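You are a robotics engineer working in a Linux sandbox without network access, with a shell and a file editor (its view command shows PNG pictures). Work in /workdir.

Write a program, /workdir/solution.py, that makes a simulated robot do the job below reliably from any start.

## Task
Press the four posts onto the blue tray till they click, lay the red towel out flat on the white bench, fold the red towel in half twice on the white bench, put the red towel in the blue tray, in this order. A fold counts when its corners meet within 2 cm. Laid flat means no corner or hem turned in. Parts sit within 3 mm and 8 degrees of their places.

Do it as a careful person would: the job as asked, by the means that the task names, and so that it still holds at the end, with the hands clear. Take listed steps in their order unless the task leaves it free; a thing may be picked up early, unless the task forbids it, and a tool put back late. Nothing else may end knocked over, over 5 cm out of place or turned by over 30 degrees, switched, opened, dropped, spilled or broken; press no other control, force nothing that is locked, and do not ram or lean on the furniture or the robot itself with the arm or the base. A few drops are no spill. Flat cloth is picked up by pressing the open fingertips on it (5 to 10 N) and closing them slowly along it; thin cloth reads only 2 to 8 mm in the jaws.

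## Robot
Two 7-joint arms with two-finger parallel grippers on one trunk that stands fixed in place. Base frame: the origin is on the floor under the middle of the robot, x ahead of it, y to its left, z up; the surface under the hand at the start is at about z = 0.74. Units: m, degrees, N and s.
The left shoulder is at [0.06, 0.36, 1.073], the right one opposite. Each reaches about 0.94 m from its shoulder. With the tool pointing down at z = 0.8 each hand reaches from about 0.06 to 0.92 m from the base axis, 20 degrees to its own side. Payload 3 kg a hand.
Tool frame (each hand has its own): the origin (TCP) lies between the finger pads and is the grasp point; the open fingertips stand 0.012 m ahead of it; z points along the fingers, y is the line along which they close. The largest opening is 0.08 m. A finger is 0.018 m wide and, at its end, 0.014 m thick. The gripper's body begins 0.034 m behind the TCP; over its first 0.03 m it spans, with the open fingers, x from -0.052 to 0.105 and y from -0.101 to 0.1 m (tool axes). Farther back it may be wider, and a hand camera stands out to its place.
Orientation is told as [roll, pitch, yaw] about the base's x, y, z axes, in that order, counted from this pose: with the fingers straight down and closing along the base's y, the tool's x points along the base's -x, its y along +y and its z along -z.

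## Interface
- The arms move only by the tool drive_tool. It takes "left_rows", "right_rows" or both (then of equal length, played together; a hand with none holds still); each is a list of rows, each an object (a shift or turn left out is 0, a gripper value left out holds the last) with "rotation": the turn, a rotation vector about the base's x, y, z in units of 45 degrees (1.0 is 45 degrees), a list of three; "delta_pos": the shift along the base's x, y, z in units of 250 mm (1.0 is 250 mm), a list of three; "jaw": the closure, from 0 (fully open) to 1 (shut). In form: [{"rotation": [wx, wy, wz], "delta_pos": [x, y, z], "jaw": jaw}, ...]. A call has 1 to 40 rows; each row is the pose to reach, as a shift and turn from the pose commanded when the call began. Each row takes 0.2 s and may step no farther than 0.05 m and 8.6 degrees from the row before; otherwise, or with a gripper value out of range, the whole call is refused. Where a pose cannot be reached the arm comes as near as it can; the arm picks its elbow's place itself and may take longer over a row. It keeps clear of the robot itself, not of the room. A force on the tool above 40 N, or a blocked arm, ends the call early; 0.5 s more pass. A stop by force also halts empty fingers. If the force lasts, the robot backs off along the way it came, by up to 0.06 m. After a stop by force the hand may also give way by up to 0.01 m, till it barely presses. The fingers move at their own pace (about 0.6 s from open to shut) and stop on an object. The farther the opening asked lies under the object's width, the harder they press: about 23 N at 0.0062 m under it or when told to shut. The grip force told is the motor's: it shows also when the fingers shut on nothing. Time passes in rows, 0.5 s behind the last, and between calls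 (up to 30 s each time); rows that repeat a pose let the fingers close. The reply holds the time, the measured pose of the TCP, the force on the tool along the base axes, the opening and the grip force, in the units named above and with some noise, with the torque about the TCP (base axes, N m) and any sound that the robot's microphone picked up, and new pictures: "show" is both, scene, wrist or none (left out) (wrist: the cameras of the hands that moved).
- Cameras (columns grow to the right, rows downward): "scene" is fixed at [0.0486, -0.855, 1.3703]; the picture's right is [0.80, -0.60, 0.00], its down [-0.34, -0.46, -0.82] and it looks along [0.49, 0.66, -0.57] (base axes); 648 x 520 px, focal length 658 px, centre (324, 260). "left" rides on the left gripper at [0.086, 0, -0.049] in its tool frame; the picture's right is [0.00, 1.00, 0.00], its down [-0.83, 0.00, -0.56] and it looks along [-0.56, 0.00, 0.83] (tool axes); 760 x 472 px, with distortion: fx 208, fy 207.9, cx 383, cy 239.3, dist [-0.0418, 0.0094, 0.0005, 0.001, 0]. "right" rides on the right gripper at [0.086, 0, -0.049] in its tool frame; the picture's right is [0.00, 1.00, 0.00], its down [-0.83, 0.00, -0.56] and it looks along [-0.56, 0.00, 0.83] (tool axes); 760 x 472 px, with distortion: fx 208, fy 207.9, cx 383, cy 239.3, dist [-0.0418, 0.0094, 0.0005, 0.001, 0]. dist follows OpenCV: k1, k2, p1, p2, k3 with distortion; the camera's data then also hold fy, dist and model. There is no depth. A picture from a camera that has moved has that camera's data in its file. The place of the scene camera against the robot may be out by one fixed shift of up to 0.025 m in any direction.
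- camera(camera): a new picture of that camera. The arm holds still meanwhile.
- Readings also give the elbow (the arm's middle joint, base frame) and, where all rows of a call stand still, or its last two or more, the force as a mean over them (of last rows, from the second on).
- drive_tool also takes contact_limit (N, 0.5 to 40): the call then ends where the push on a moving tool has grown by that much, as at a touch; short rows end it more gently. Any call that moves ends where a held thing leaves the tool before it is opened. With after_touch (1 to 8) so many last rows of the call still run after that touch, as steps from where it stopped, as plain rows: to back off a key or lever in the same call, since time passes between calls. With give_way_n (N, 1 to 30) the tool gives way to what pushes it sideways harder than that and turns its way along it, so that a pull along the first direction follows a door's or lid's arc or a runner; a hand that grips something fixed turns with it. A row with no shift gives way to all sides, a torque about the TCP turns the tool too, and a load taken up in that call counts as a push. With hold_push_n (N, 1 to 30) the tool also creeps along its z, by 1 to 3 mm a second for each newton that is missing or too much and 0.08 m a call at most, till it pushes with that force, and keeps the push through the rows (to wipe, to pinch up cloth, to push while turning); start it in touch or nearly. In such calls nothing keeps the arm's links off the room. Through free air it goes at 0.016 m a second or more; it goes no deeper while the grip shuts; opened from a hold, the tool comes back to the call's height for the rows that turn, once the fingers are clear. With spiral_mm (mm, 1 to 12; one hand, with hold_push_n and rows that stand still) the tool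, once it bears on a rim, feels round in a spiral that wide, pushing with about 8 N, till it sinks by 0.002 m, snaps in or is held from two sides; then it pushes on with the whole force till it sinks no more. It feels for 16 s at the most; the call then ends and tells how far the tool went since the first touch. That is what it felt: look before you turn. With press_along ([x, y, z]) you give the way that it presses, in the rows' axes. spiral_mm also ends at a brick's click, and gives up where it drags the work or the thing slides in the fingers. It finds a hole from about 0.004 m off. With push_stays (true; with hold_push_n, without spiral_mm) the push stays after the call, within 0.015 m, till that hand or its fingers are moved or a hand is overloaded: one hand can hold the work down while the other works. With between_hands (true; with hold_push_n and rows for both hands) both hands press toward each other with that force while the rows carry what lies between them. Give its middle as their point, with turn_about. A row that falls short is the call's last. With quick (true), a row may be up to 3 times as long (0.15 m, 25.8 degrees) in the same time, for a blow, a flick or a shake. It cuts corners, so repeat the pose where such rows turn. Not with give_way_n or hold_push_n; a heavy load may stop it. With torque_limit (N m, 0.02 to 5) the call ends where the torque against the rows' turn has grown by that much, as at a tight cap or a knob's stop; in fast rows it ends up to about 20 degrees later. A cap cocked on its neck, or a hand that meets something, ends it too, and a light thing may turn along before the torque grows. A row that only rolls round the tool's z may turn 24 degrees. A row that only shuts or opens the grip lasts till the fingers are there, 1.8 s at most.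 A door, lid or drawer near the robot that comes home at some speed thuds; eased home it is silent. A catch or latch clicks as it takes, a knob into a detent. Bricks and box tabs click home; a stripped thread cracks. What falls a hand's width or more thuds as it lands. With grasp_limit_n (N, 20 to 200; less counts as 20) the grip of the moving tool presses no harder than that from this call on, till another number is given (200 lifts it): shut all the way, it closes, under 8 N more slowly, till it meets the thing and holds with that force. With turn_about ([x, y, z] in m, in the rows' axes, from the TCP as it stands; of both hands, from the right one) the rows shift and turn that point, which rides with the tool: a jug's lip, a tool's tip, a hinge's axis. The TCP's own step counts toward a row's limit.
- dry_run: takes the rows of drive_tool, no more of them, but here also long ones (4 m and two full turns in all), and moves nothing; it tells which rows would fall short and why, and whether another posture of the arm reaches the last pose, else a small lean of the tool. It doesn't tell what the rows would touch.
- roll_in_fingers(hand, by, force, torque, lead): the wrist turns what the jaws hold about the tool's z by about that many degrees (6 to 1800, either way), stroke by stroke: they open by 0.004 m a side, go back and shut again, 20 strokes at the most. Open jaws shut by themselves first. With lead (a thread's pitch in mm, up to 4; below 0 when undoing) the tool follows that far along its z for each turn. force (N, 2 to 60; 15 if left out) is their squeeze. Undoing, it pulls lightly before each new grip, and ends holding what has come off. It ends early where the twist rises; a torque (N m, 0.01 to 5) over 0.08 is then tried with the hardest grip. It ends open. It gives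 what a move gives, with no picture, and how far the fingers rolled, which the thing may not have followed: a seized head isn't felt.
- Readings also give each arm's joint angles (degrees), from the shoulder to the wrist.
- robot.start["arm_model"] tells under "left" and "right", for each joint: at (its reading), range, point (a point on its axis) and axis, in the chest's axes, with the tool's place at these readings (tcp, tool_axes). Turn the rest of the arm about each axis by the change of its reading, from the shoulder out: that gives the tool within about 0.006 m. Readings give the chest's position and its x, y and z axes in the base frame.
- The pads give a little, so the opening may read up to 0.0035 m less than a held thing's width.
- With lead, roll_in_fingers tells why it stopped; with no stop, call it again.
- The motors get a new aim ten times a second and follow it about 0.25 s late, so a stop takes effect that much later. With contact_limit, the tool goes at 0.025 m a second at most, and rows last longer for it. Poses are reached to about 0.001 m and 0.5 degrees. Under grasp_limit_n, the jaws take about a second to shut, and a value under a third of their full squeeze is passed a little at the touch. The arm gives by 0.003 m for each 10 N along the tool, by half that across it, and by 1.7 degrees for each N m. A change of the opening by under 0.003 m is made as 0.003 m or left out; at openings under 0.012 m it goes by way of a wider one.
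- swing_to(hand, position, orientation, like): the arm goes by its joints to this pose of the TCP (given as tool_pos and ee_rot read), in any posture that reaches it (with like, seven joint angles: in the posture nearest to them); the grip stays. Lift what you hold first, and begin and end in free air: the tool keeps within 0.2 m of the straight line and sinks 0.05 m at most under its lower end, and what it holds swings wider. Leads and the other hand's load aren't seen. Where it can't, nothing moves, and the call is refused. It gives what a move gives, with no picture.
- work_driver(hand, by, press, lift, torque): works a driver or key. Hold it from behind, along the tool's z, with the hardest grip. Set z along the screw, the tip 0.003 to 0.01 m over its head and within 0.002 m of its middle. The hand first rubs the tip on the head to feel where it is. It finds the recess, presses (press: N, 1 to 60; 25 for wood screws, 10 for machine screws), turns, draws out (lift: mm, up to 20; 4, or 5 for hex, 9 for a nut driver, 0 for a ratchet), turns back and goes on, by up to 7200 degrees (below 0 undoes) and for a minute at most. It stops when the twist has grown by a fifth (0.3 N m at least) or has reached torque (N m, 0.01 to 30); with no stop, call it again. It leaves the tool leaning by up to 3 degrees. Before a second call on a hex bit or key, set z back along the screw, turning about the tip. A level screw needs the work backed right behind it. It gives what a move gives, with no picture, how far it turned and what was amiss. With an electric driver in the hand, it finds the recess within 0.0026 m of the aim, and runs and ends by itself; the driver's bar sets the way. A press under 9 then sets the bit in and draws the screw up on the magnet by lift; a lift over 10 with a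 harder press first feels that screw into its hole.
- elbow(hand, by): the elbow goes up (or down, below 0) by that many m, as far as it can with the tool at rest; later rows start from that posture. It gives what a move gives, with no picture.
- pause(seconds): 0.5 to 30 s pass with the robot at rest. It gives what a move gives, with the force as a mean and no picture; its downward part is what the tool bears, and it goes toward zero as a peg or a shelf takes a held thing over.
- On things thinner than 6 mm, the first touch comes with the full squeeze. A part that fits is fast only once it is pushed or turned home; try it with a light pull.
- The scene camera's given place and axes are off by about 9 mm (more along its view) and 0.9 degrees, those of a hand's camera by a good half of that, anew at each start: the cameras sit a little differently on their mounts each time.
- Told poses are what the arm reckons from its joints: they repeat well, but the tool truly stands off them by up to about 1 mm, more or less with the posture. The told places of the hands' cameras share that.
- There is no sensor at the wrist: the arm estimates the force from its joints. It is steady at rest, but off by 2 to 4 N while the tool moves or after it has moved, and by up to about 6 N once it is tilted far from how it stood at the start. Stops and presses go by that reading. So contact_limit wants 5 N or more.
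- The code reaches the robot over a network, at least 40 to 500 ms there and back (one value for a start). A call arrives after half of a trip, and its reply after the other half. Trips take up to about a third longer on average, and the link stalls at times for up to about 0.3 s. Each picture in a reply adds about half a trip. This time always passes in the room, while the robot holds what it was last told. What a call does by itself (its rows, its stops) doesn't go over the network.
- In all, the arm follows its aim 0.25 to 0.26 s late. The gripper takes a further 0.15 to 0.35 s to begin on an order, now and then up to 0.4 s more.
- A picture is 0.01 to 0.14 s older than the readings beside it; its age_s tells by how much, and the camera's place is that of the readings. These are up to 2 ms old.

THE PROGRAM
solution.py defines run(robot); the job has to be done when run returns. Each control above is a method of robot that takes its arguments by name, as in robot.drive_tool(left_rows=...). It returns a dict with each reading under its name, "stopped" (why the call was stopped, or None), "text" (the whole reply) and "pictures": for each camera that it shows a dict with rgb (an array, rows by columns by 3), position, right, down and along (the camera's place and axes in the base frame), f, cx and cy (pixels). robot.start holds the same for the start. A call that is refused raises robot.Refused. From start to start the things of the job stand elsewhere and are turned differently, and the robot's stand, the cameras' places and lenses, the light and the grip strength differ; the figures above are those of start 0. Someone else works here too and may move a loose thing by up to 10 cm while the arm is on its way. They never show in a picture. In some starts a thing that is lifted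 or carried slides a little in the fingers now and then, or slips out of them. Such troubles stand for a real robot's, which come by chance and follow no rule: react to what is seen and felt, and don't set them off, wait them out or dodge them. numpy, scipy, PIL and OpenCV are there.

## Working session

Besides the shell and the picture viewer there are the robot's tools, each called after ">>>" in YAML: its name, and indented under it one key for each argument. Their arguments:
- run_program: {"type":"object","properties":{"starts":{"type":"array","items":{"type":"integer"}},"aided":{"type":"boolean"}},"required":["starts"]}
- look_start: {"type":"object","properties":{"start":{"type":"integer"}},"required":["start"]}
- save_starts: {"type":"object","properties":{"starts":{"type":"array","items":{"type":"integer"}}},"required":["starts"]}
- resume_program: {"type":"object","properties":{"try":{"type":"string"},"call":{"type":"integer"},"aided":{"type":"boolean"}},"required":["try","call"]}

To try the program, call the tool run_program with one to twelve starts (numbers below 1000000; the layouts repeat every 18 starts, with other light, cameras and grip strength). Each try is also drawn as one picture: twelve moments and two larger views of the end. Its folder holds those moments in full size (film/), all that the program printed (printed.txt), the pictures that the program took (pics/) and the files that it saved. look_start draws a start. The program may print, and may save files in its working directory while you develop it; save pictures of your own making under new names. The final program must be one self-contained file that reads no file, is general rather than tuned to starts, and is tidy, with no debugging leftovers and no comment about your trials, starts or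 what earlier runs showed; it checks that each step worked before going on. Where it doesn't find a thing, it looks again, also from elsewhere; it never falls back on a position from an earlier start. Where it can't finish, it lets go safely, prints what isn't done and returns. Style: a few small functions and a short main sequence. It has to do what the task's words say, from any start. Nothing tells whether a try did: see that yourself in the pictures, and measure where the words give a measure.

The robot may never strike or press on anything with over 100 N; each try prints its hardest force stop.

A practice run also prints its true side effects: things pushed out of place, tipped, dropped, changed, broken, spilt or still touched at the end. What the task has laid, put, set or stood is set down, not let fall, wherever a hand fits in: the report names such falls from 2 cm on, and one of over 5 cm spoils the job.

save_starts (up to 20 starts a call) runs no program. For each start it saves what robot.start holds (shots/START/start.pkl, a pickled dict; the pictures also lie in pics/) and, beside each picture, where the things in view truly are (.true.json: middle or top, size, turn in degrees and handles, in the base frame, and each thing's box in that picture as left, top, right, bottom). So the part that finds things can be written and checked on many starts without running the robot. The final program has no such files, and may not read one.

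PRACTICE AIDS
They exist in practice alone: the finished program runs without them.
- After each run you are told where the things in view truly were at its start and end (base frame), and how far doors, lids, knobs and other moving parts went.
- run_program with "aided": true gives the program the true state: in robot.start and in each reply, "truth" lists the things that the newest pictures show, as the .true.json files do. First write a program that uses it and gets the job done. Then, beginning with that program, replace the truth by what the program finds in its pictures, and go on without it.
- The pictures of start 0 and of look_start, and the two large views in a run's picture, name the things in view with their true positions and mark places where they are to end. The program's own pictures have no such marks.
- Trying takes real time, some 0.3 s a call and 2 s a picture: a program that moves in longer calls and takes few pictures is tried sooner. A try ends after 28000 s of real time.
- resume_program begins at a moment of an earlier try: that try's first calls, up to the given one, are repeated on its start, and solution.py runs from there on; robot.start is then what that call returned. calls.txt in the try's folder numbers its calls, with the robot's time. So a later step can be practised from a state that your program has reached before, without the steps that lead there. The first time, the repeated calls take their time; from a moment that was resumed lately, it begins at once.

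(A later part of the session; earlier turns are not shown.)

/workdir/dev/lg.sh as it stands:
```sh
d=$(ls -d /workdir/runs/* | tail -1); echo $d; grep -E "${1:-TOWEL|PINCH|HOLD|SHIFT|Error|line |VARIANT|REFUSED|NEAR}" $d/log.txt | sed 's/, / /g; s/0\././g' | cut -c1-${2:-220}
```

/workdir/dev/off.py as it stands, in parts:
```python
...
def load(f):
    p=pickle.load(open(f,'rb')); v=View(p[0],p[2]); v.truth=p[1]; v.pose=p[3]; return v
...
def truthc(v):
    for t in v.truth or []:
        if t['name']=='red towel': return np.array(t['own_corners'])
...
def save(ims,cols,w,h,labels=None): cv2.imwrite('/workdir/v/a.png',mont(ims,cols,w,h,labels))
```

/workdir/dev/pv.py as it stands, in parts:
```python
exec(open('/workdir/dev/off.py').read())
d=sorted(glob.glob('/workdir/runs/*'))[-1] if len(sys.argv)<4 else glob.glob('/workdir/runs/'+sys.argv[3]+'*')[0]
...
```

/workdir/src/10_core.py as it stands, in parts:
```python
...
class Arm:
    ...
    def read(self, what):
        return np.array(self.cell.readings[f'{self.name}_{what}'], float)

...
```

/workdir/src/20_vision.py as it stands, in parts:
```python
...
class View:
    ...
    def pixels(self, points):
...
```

View /workdir/v/a.png

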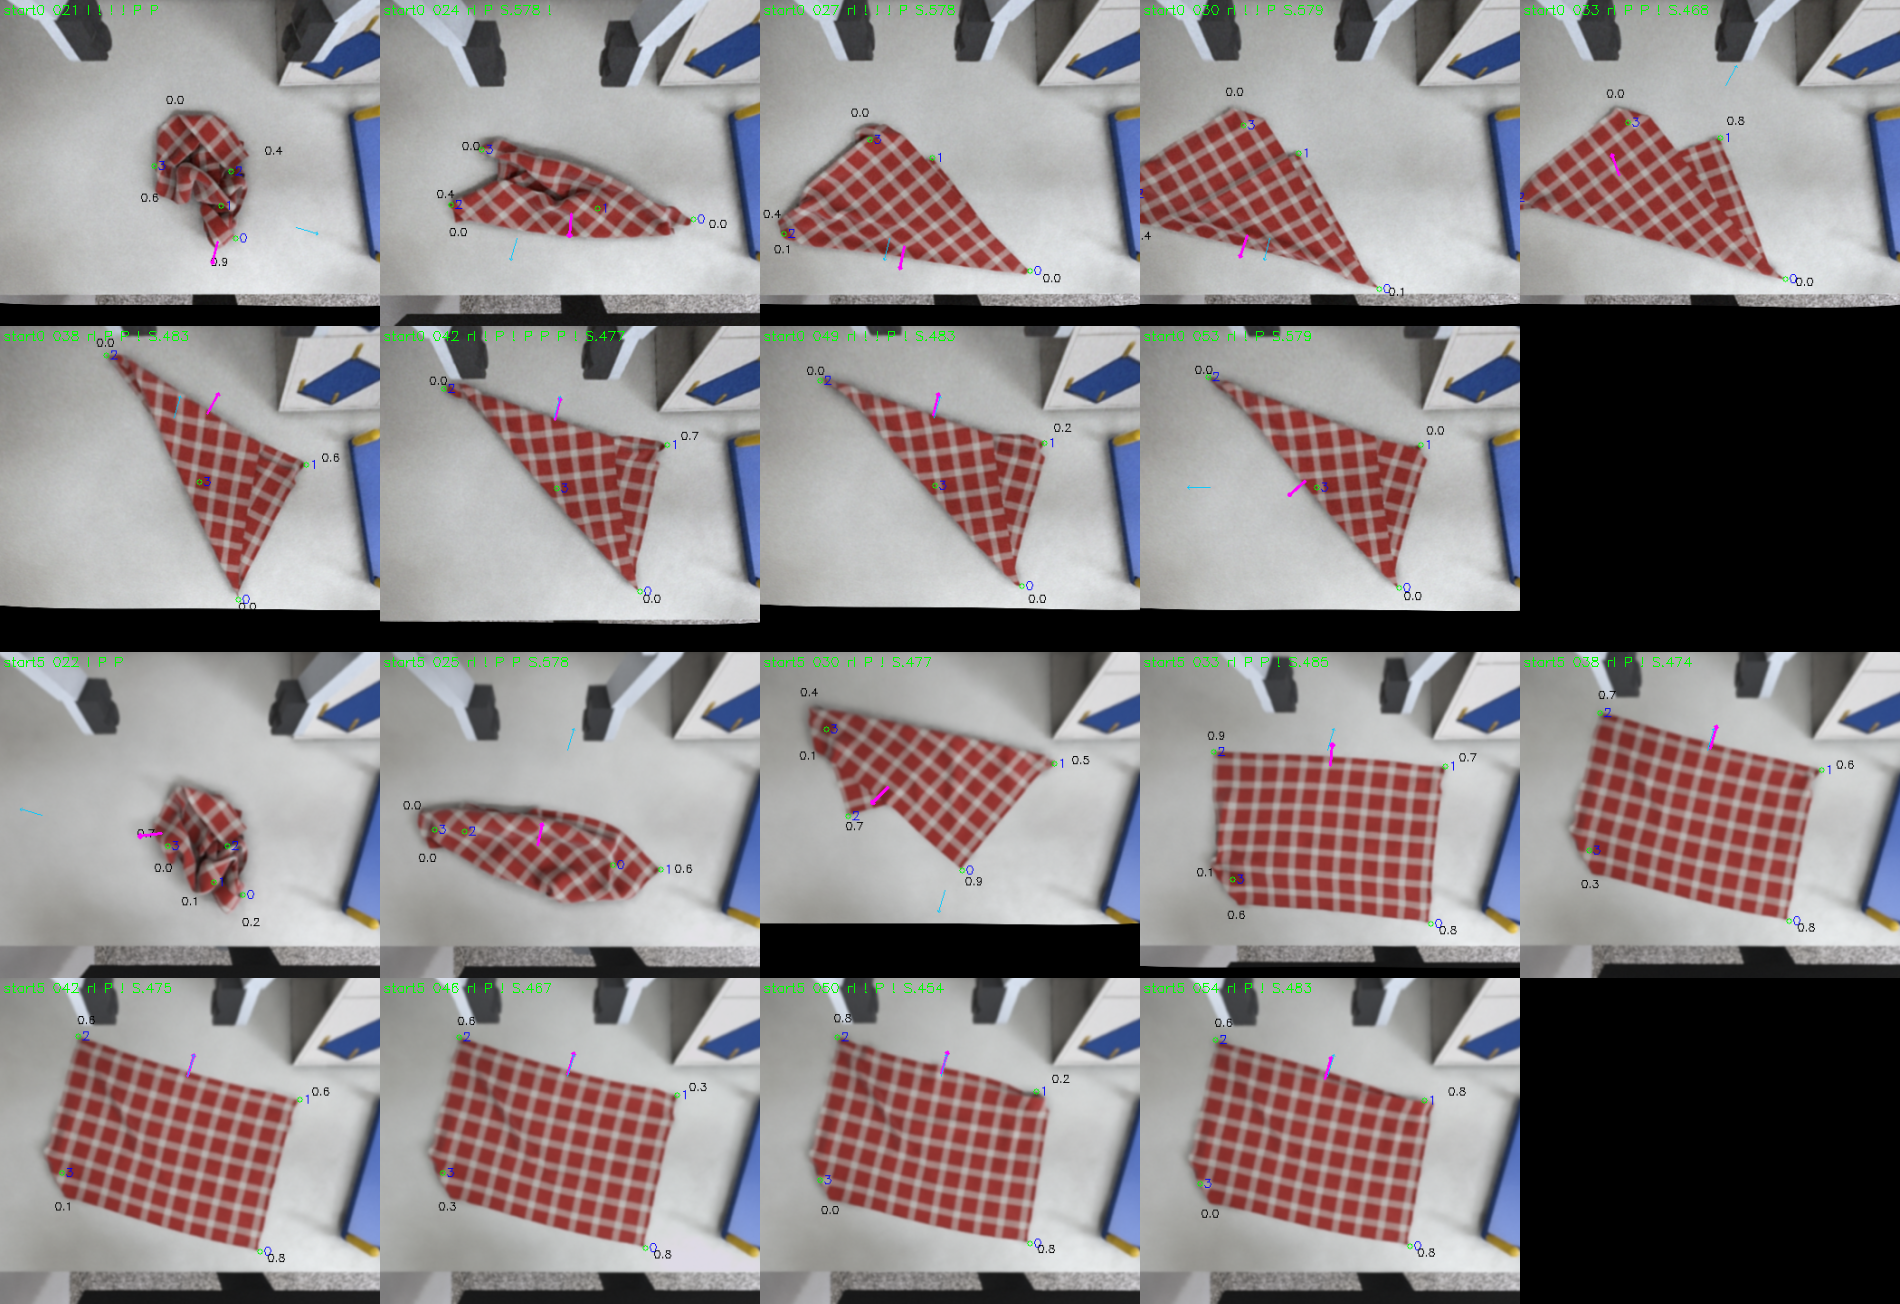

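```bash
cd /workdir; python3 dev/seq.py 10 runs/046_start7 runs/046_start8 runs/046_start15; cp v/a.png v/b.png; python3 dev/seq.py 10 runs/046_start12 runs/046_start6; cp v/a.png v/c.png
```

```text
(no output)
```

View /workdir/v/b.png

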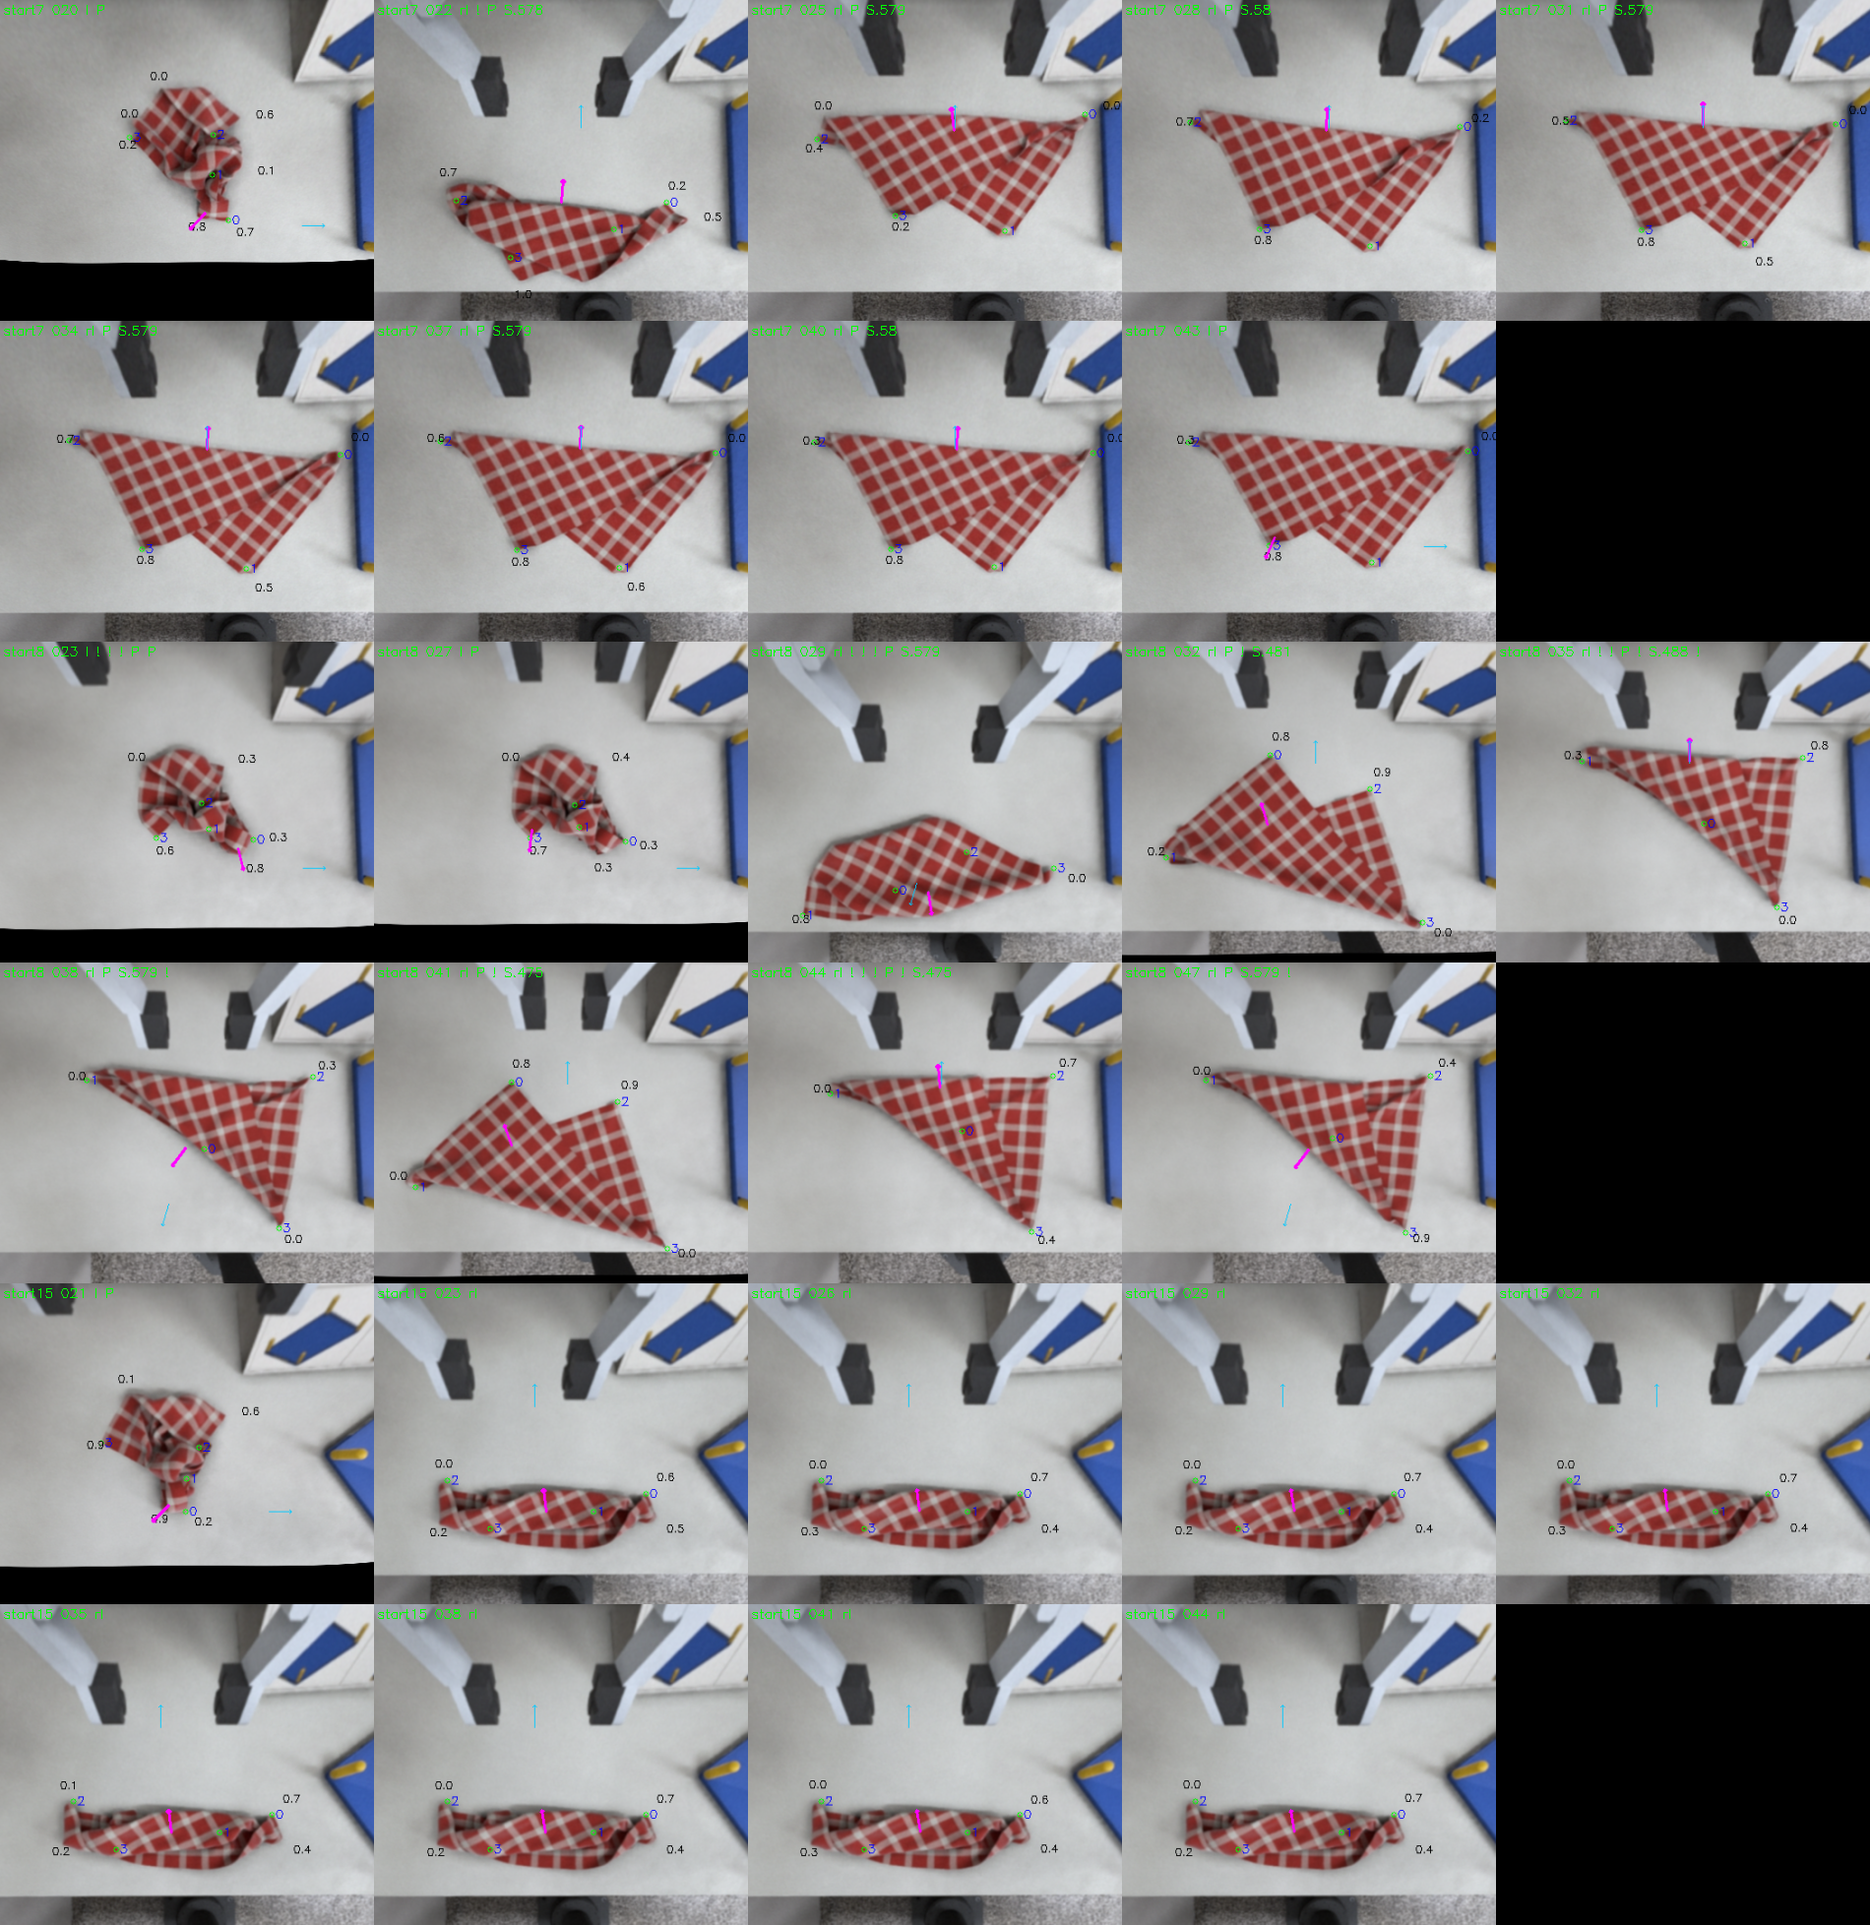

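View /workdir/v/c.png

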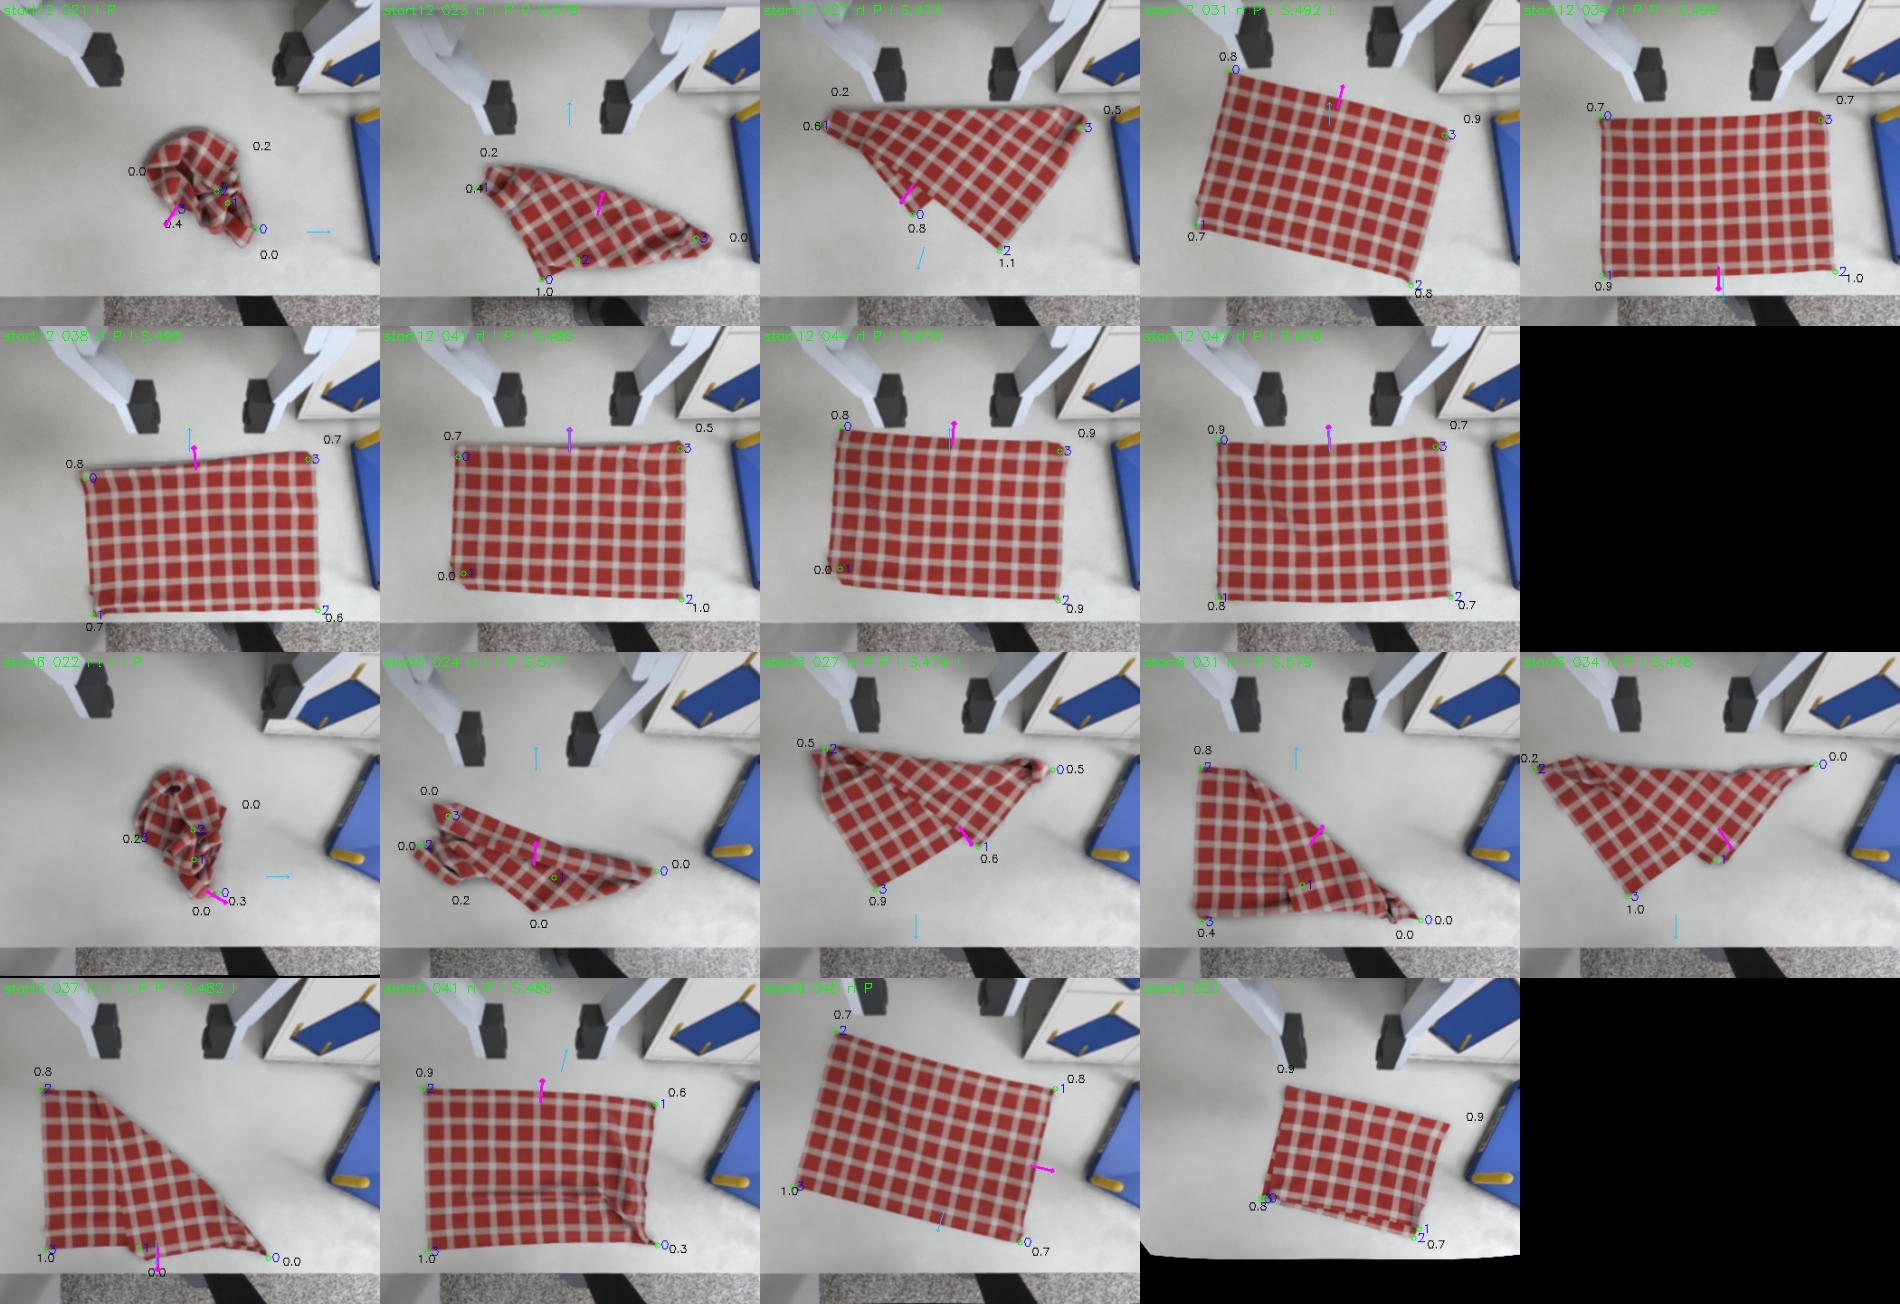

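```bash
cd /workdir; for s in 12 5 3 4 13 14 17; do echo == $s; grep -E "TOWEL seen|RECT|STAGE" runs/046_start$s/log.txt | sed 's/, / /g; s/0\././g' | cut -c1-150; done | head -120; ls runs/046_start5/film; grep -E "AIM" runs/046_start15/log.txt | head -4
```

```text
== 12
 338 STAGE posts done 161.3
 351 TOWEL seen [[.498 .132 .741] [.557 .194 .742] [.589 .224 .79] [.543 .314 .741]] .2 .8 {'01': 86 '12': 44}
 745 TOWEL seen [[.386 .342 .741] [.59 .48 .744] [.432 .262 .743] [.478 -.002 .741]] .39 .779 {'02': 92}
1354 TOWEL seen [[.53 .362 .741] [.73 .569 .741] [.45 .168 .741] [.724 -.012 .741]] .59 .765 {}
1666 TOWEL seen [[.848 .5 .748] [.509 .576 .741] [.378 .101 .748] [.707 .024 .741]] .98 .753 {}
1666 RECT [.3528 .476 .3486 .5018] .9992 [.0009 .0083 .0042 .0081]
1886 TOWEL seen [[.748 .519 .745] [.397 .517 .741] [.407 .003 .745] [.741 .032 .741]] .98 .749 {}
1886 RECT [.3481 .5019 .3482 .4977] 1.0056 [.0046 .003 .0042 .015]
2185 TOWEL seen [[.669 .51 .741] [.367 .494 .741] [.38 -.003 .746] [.712 .016 .741]] .93 .766 {}
2185 RECT [.3161 .4857 .3451 .5141] .9543 [.0063 .0022 .0052 .0162]
2378 TOWEL seen [[.718 .526 .741] [.458 .514 .741] [.402 .033 .746] [.736 .034 .741]] .92 .763 {}
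2378 RECT [.2767 .5059 .3474 .5016] .9476 [.0102 .0047 .0067 .0176]
2576 TOWEL seen [[.781 .519 .746] [.469 .521 .741] [.401 .041 .746] [.729 .034 .741]] .97 .751 {}
2576 RECT [.3048 .5078 .3395 .4978] .994 [.0042 .0062 .0031 .009]
2766 TOWEL seen [[.751 .525 .747] [.404 .527 .741] [.408 .014 .746] [.74 .045 .741]] .97 .752 {}
2766 RECT [.3433 .5046 .3453 .4891] 1.0004 [.0024 .0012 .0075 .0132]
    towel = spread_towel(cell spot); log('STAGE flat' cell.readings['time_s'])
== 5
 462 STAGE posts done 199.2
 473 TOWEL seen [[.369 .116 .741] [.396 .18 .741] [.481 .158 .79] [.476 .283 .741]] .2 .805 {'01': 69 '12': 88}
 882 TOWEL seen [[.436 .14 .747] [.426 .035 .748] [.51 .467 .741] [.514 .532 .741]] .41 .783 {'23': 65}
1387 TOWEL seen [[.424 .206 .744] [.658 .002 .743] [.542 .459 .742] [.736 .507 .741]] .54 .765 {}
1766 TOWEL seen [[.308 .012 .746] [.651 -.018 .749] [.685 .49 .741] [.402 .449 .741]] .91 .76 {}
2136 TOWEL seen [[.313 .06 .747] [.643 -.009 .749] [.77 .475 .746] [.467 .501 .741]] .95 .755 {}
2424 TOWEL seen [[.303 .08 .747] [.636 -.006 .748] [.776 .478 .746] [.475 .516 .741]] .95 .755 {}
2615 TOWEL seen [[.312 .068 .747] [.646 -.003 .745] [.774 .477 .746] [.475 .514 .741]] .95 .757 {}
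2775 TOWEL seen [[.322 .059 .747] [.655 .041 .741] [.773 .48 .748] [.46 .519 .744]] .93 .765 {}
2914 TOWEL seen [[.316 .058 .747] [.633 .027 .749] [.765 .483 .749] [.451 .519 .745]] .93 .757 {}
    towel = spread_towel(cell spot); log('STAGE flat' cell.readings['time_s'])
== 3
 619 STAGE posts done 272.7
 636 TOWEL seen [[.455 .183 .741] [.529 .211 .742] [.582 .196 .796] [.636 .387 .741]] .24 .807 {'01': 79 '12': 55}
 936 TOWEL seen [[.502 .167 .741] [.467 .01 .757] [.522 .378 .741] [.553 .568 .741]] .4 .774 {}
1368 TOWEL seen [[.381 .238 .741] [.65 .048 .753] [.402 .474 .741] [.649 .642 .741]] .57 .766 {}
1721 TOWEL seen [[.293 .058 .744] [.577 .013 .741] [.754 .462 .741] [.413 .535 .741]] .95 .756 {}
1920 TOWEL seen [[.287 .05 .747] [.613 -.052 .741] [.758 .445 .741] [.411 .503 .741]] .97 .755 {}
1920 RECT [.3569 .4862 .3371 .5102] .991 [.0035 .0051 .004 .0035]
1920 STAGE flat 504.8
1920 RECT [.3569 .4862 .3371 .5102] .991 [.0035 .0051 .004 .0035]
2346 TOWEL seen [[.459 .384 .756] [.386 .055 .753] [.363 .045 .741] [.452 .388 .749]] .5 .756 {'03': 8 '12': 25}
2346 RECT [.2569 .3546 .2468 .3669] 1.0132 [.0077 .0046 .0044 .0035]
2346 STAGE fold1 True 578.4
== 4
 376 STAGE posts done 185.1
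 391 TOWEL seen [[.472 .2 .741] [.563 .257 .741] [.611 .254 .785] [.595 .44 .741]] .24 .809 {'12': 48}
 774 TOWEL seen [[.528 .231 .741] [.466 .101 .741] [.495 .406 .741] [.433 .66 .744]] .48 .782 {}
1011 TOWEL seen [[.629 .11 .741] [.462 .059 .741] [.367 .549 .741] [.715 .601 .741]] .85 .761 {}
1508 TOWEL seen [[.683 .101 .745] [.469 .058 .741] [.371 .549 .741] [.715 .599 .743]] .87 .759 {}
1508 RECT [.3452 .4911 .2839 .5109] .9004 [.0019 .0067 .0048 .0043]
1803 TOWEL seen [[.688 .107 .741] [.413 .082 .741] [.364 .581 .741] [.705 .6 .741]] .93 .758 {}
1803 RECT [.3403 .4928 .316 .5084] .9581 [.0032 .0046 .0032 .0045]
1987 TOWEL seen [[.699 .098 .741] [.41 .08 .741] [.354 .578 .741] [.701 .583 .756]] .92 .76 {}
1987 RECT [.3521 .4915 .3221 .5101] .9529 [.0125 .0031 .0026 .0047]
2186 TOWEL seen [[.685 .064 .741] [.354 .071 .741] [.343 .569 .748] [.693 .576 .744]] .96 .754 {}
2186 RECT [.3469 .4987 .3346 .5161] 1.0011 [.0099 .0042 .0062 .0024]
2186 STAGE flat 531.3
2186 RECT [.3469 .4987 .3346 .5161] 1.0011 [.0099 .0042 .0062 .0024]
2460 TOWEL seen [[.371 .122 .743] [.461 .443 .744] [.45 .462 .744] [.363 .118 .741]] .5 .758 {'03': 9 '12': 22}
2460 RECT [.2362 .3613 .2576 .374] 1.0341 [.0052 .0043 .0003 .008]
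2460 STAGE fold1 True 583.1
== 13
 502 STAGE posts done 213.1
 517 TOWEL seen [[.405 .075 .747] [.455 .13 .741] [.505 .208 .798] [.448 .3 .742]] .21 .809 {'01': 74 '12': 93}
 895 TOWEL seen [[.366 .428 .741] [.498 .252 .741] [.563 .063 .754] [.526 .186 .741]] .35 .78 {'13': 72}
1196 TOWEL seen [[.36 .459 .745] [.418 .419 .758] [.577 .007 .754] [.504 .14 .741]] .35 .771 {'01': 70}
1611 TOWEL seen [[.601 .546 .741] [.664 .476 .754] [.581 -.015 .747] [.464 .099 .741]] .62 .761 {'01': 94}
1920 TOWEL seen [[.616 .557 .741] [.684 .472 .754] [.57 -.008 .748] [.389 .103 .741]] .67 .763 {}
1920 RECT [.1844 .5064 .2742 .5003] .6769 [.004 .0063 .0082 .013]
2342 TOWEL seen [[.42 .455 .745] [.75 .369 .741] [.63 -.13 .741] [.293 -.035 .748]] .98 .75 {}
2342 RECT [.3371 .5085 .3532 .5085] 1.0095 [.0023 .0029 .0041 .0046]
2342 STAGE flat 491.1
2342 RECT [.3371 .5085 .3532 .5085] 1.0095 [.0023 .0029 .0041 .0046]
2798 TOWEL seen [[.525 .364 .742] [.421 .033 .746] [.415 .041 .749] [.535 .361 .746]] .5 .756 {'03': 10 '12': 10}
2798 RECT [.2562 .3483 .2513 .364] 1.0165 [.0081 .004 .0042 .0003]
2798 STAGE fold1 True 579.1
== 14
 423 STAGE posts done 174.1
 436 TOWEL seen [[.568 .096 .741] [.658 .143 .741] [.711 .193 .791] [.666 .349 .741]] .23 .818 {'12': 73}
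 833 TOWEL seen [[.598 -.012 .741] [.597 .172 .746] [.548 .414 .75] [.475 .385 .741]] .28 .781 {'23': 79}
1137 TOWEL seen [[.778 -.083 .745] [.536 .137 .741] [.822 .4 .768] [.519 .317 .741]] .54 .77 {}
1546 TOWEL seen [[.761 -.058 .753] [.558 .201 .741] [.882 .457 .742] [.571 .388 .741]] .58 .771 {}
1847 TOWEL seen [[.76 -.065 .747] [.559 .198 .741] [.886 .472 .746] [.567 .385 .741]] .58 .766 {}
2037 TOWEL seen [[.431 -.064 .756] [.731 -.076 .755] [.785 .42 .749] [.436 .435 .747]] .94 .76 {}
2037 RECT [.3542 .5031 .3262 .5017] .9719 [.0051 .0011 .0088 .007]
2665 TOWEL seen [[.475 -.086 .754] [.809 -.046 .754] [.783 .438 .746] [.433 .425 .747]] .96 .755 {}
2665 RECT [.3533 .5114 .3337 .4836] .9818 [.0036 .003 .003 .0032]
2665 STAGE flat 527.9
2665 RECT [.3533 .5114 .3337 .4836] .9818 [.0036 .003 .003 .0032]
2894 TOWEL seen [[.672 -.043 .748] [.672 .271 .749] [.682 .294 .744] [.692 -.061 .741]] .51 .759 {'03': 27 '12': 25}
2894 RECT [.242 .3647 .2509 .3472] 1.0203 [.0069 .0025 .0075 .0045]
2894 STAGE fold1 True 585.4
== 17
 378 STAGE posts done 177.3
 391 TOWEL seen [[.515 .097 .741] [.583 .152 .741] [.638 .227 .779] [.589 .356 .741]] .24 .802 {'01': 87 '12': 93}
 744 TOWEL seen [[.512 .172 .741] [.495 -.049 .749] [.443 .305 .741] [.592 .511 .749]] .47 .775 {}
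1099 TOWEL seen [[.461 .086 .747] [.683 -.146 .741] [.515 .325 .742] [.813 .418 .755]] .58 .773 {}
1421 TOWEL seen [[.353 -.045 .743] [.693 -.093 .751] [.664 .382 .741] [.435 .435 .741]] .87 .775 {}
1773 TOWEL seen [[.342 -.034 .743] [.678 -.121 .751] [.785 .38 .741] [.478 .433 .743]] .92 .766 {}
1773 RECT [.3158 .4946 .3415 .5071] .9627 [.0104 .0035 .0064 .0016]
2070 TOWEL seen [[.345 -.029 .744] [.674 -.124 .75] [.797 .373 .741] [.477 .437 .741]] .93 .769 {}
2070 RECT [.3331 .4814 .3379 .5072] .9729 [.0127 .0024 .0033 .0021]
2070 STAGE flat 464.4
2070 RECT [.3331 .4814 .3379 .5072] .9729 [.0127 .0024 .0033 .0021]
2490 TOWEL seen [[.507 .322 .748] [.423 -.005 .743] [.401 -.005 .741] [.5 .332 .745]] .5 .76 {'03': 12 '12': 22}
2490 RECT [.2536 .3484 .2428 .3714] 1.0164 [.0073 .0029 .005 .0061]
2490 STAGE fold1 True 536.0
00_0s.png
01_22s.png
02_59s.png
03_84s.png
04_122s.png
05_152s.png
06_221s.png
07_298s.png
08_422s.png
09_544s.png
10_714s.png
11_769s.png
 347 AIM left 0 [0.0028, 0.0031] 0.0042
 818 AIM right 0 [0.0011, 0.0008] 0.002
 820 AIM left 0 [0.0, 0.0] 0.0305
 847 AIM right 0 [0.0008, 0.0015] 0.0017
```

View /workdir/runs/046_start5/film.png

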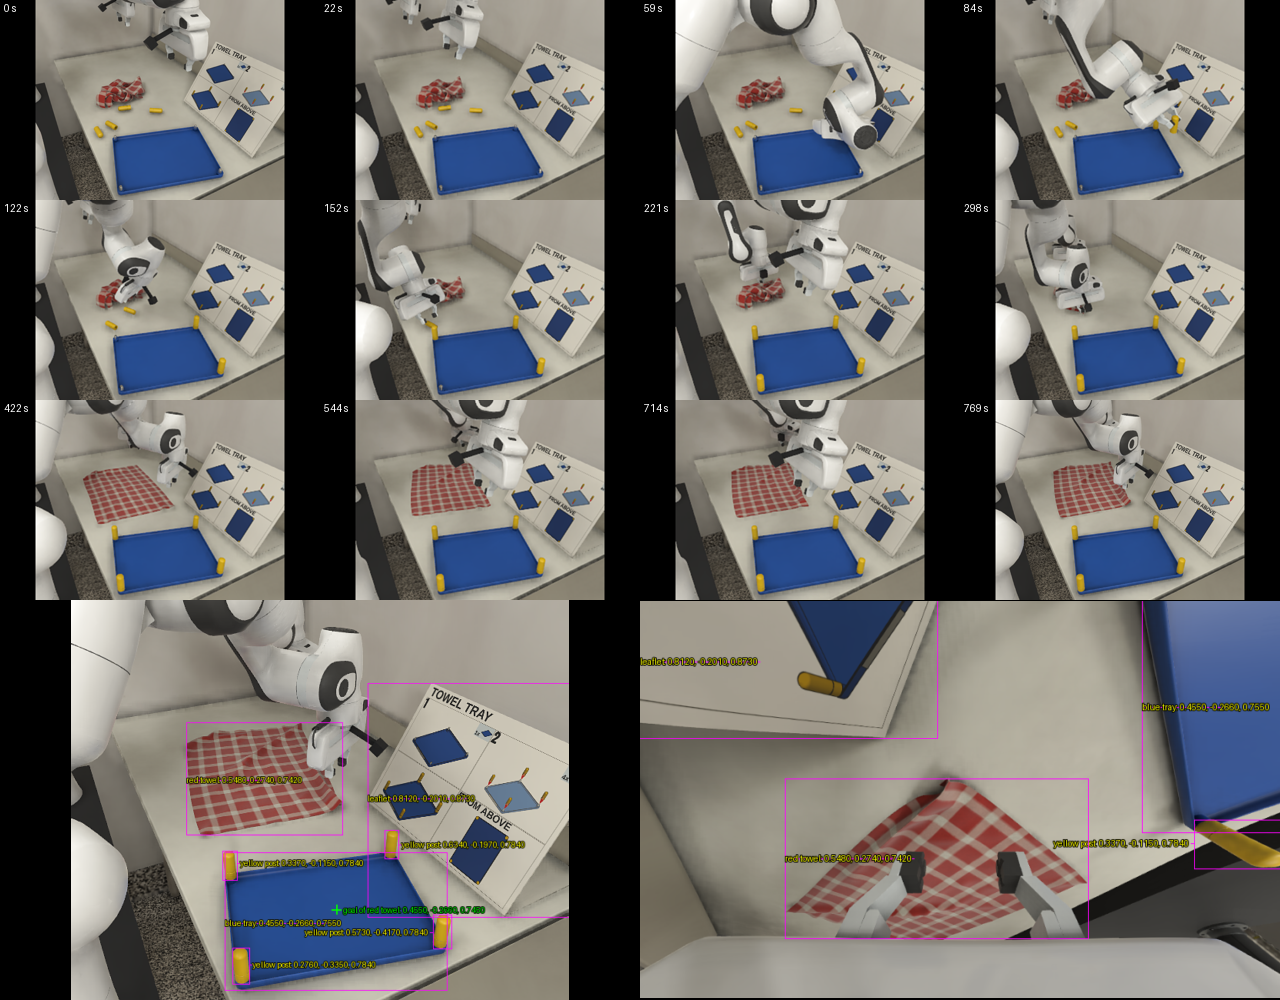

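```bash
cd /workdir; for s in 3 4 6 13 14 17; do echo == $s; sed -n '/STAGE flat/,$p' runs/046_start$s/log.txt | grep -E "TOWEL (taken|below|placed|seen)|BELOW|PINCH" | sed 's/, / /g; s/0\././g' | cut -c1-150; done; cat dev/pv.py
cat > dev/pw.py <<'E'
# pw.py cols run:n run:n ... hand pictures with true corners
exec(open('/workdir/dev/off.py').read())
ims=[];labs=[]
for a in sys.argv[2:]:
    run,ns=a.split(':')
    for n in eval('['+ns+']'):
      for n in (n if hasattr(n,'__iter__') else [n]):
        fs=sorted(glob.glob('/workdir/runs/%s/p*.pkl'%run)); f=fs[n-1 if n>0 else n]
        v=load(f); im=np.ascontiguousarray(np.clip(v.picture['rgb']*200./np.percentile(v.picture['rgb'],90),0,255).astype(np.uint8)[...,::-1]); c=truthc(v)
        if c is not None:
            for k,p in enumerate(c):
                u=tuple(int(x) for x in np.clip(v.pixels(p),-999,9999)); cv2.circle(im,u,2,(0,255,0),1); cv2.putText(im,str(k),(u[0]+4,u[1]+4),0,.45,(255,255,0),1)
        if 'scene' not in f: im=im[110:390,200:570]
        ims.append(im); labs.append(run[1:].replace('start','')+' '+f.split('/')[-1][1:6])
save(ims,int(sys.argv[1]),315,238,labs)
E
python3 dev/pw.py 6 046_start3:-8,-7,-5,-4,-3,-2 046_start4:-8,-7,-5,-4,-3,-2 046_start14:-8,-7,-5,-4,-3,-2 046_start17:-8,-7,-5,-4,-3,-2
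```

```text
== 3
1986 PINCH ['right' 'left'] [.0 .0024]
2076 PINCH ['right'] [.0019]
2076 TOWEL taken [[.291 .062 .756] [.596 -.045 .749] [.763 .415 .741] [.421 .517 .741]] .96 .764 {}
2186 BELOW right [.3651 .0534] [-.011 .0168] .0033
2192 BELOW left [.4625 .3939] [-.0004 .0333] .006
2192 TOWEL below [[.581 .329 .845] [.502 .016 .84] [.36 .059 .741] [.474 .393 .753]] .56 .853 {}
2235 TOWEL placed [[.473 .39 .755] [.384 .063 .751] [.361 .05 .741] [.447 .397 .753]] .5 .764 {'03': 27 '12': 26}
2346 TOWEL seen [[.459 .384 .756] [.386 .055 .753] [.363 .045 .741] [.452 .388 .749]] .5 .756 {'03': 8 '12': 25}
== 4
2248 PINCH ['right' 'left'] [.0022 .0023]
2248 TOWEL taken [[.665 .065 .751] [.337 .076 .756] [.337 .565 .747] [.689 .574 .743]] .95 .764 {}
2367 BELOW right [.3669 .1138] [.0068 -.0361] .006
2375 BELOW left [.4535 .4577] [.0074 -.012] .0042
2375 TOWEL below [[.47 .132 .84] [.558 .446 .845] [.45 .46 .743] [.373 .117 .746]] .54 .853 {'03': 98}
2416 TOWEL placed [[.371 .13 .752] [.458 .457 .755] [.45 .461 .744] [.364 .118 .741]] .5 .765 {'03': 14 '12': 9}
2460 TOWEL seen [[.371 .122 .743] [.461 .443 .744] [.45 .462 .744] [.363 .118 .741]] .5 .758 {'03': 9 '12': 22}
== 6
2835 PINCH ['right' 'left'] [.003 .0027]
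2835 TOWEL taken [[.376 .094 .761] [.698 .023 .752] [.834 .504 .746] [.489 .585 .744]] .95 .763 {}
2893 BELOW right [.4066 .0535] [.0205 -.0477] .0059
2896 BELOW left [.4689 .4056] [-.0051 -.023] .0044
2896 TOWEL below [[.585 .394 .851] [.488 .08 .844] [.402 .057 .741] [.47 .405 .741]] .56 .853 {}
2911 TOWEL placed [[.477 .394 .752] [.402 .062 .755] [.382 .062 .741] [.471 .405 .741]] .51 .764 {'03': 13 '12': 20}
2930 TOWEL seen [[.47 .387 .749] [.403 .053 .745] [.38 .062 .741] [.466 .402 .741]] .51 .757 {'03': 16 '12': 25}
== 13
2456 PINCH ['right' 'left'] [.0026 .0]
2573 PINCH ['left'] [.0034]
2573 TOWEL taken [[.414 .446 .745] [.75 .358 .741] [.629 -.129 .76] [.301 -.039 .766]] .96 .766 {}
2670 BELOW right [.4185 .0354] [.0283 .0102] .0055
2675 BELOW left [.5282 .3622] [.0484 .0035] .0005
2675 TOWEL below [[.531 .366 .742] [.424 .041 .752] [.496 -.002 .85] [.593 .319 .852]] .51 .852 {'12': 84}
2699 TOWEL placed [[.531 .366 .742] [.421 .041 .75] [.418 .037 .762] [.536 .351 .763]] .49 .763 {'03': 16 '12': 5}
2798 TOWEL seen [[.525 .364 .742] [.421 .033 .746] [.415 .041 .749] [.535 .361 .746]] .5 .756 {'03': 10 '12': 10}
== 14
2749 PINCH ['right' 'left'] [.0032 .0023]
2749 TOWEL taken [[.477 -.076 .76] [.806 -.046 .762] [.777 .435 .746] [.425 .406 .747]] .93 .769 {}
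2840 BELOW right [.6836 -.0618] [-.0008 -.0161] .0042
2843 BELOW left [.6728 .2929] [-.0117 .0096] .0043
2843 TOWEL below [[.564 -.046 .848] [.566 .279 .845] [.678 .294 .745] [.685 -.059 .743]] .54 .859 {}
2866 TOWEL placed [[.672 -.057 .757] [.665 .286 .757] [.687 .294 .745] [.705 -.057 .744]] .5 .769 {'03': 33 '12': 23}
2894 TOWEL seen [[.672 -.043 .748] [.672 .271 .749] [.682 .294 .744] [.692 -.061 .741]] .51 .759 {'03': 27 '12': 25}
== 17
2153 PINCH ['right' 'left'] [.0 .0023]
2247 PINCH ['right'] [.0021]
2247 TOWEL taken [[.346 -.03 .757] [.656 -.133 .744] [.826 .342 .741] [.486 .433 .741]] .92 .766 {}
2377 BELOW right [.4112 .0107] [.0198 -.0221] .004
2384 BELOW left [.5251 .347] [.0505 .0036] .0081
2384 TOWEL below [[.578 .319 .844] [.5 .009 .826] [.407 .017 .741] [.527 .348 .757]] .53 .853 {'03': 59 '12': 93}
2428 TOWEL placed [[.521 .343 .756] [.414 .023 .743] [.394 .022 .741] [.52 .351 .752]] .5 .766 {'03': 8 '12': 20}
2490 TOWEL seen [[.507 .322 .748] [.423 -.005 .743] [.401 -.005 .741] [.5 .332 .745]] .5 .76 {'03': 12 '12': 22}
exec(open('/workdir/dev/off.py').read())
d=sorted(glob.glob('/workdir/runs/*'))[-1] if len(sys.argv)<4 else glob.glob('/workdir/runs/'+sys.argv[3]+'*')[0]
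fs=sorted(glob.glob(d+'/p*.pkl')); sel=eval(sys.argv[1]); cols=int(sys.argv[2])
fs=[f for f in fs if int(f.split('/')[-1][1:4]) in sel]; ims=[]
for f in fs:
    v=load(f); im=np.ascontiguousarray(v.picture['rgb'][...,::-1]); im=cv2.resize(im,None,fx=2,fy=2,interpolation=cv2.INTER_CUBIC); c=truthc(v)
    if c is not None:
        for k,p in enumerate(v.pixels(c)): u=tuple((2*p+.5).round().astype(int).clip(-5000,5000).tolist()); cv2.circle(im,u,4,(0,255,0),1); cv2.putText(im,str(k),(u[0]+5,u[1]+5),0,.6,(255,255,0),2)
    ims.append(im[0:750,0:1000] if 'scene' in f else im[330:810,446:1086] if v.pose[2]<.9 else im[100:760,320:1200])
w=1560//cols; save(ims,cols,w,w*3//4,[f.split('/')[-1][:-4] for f in fs])
```

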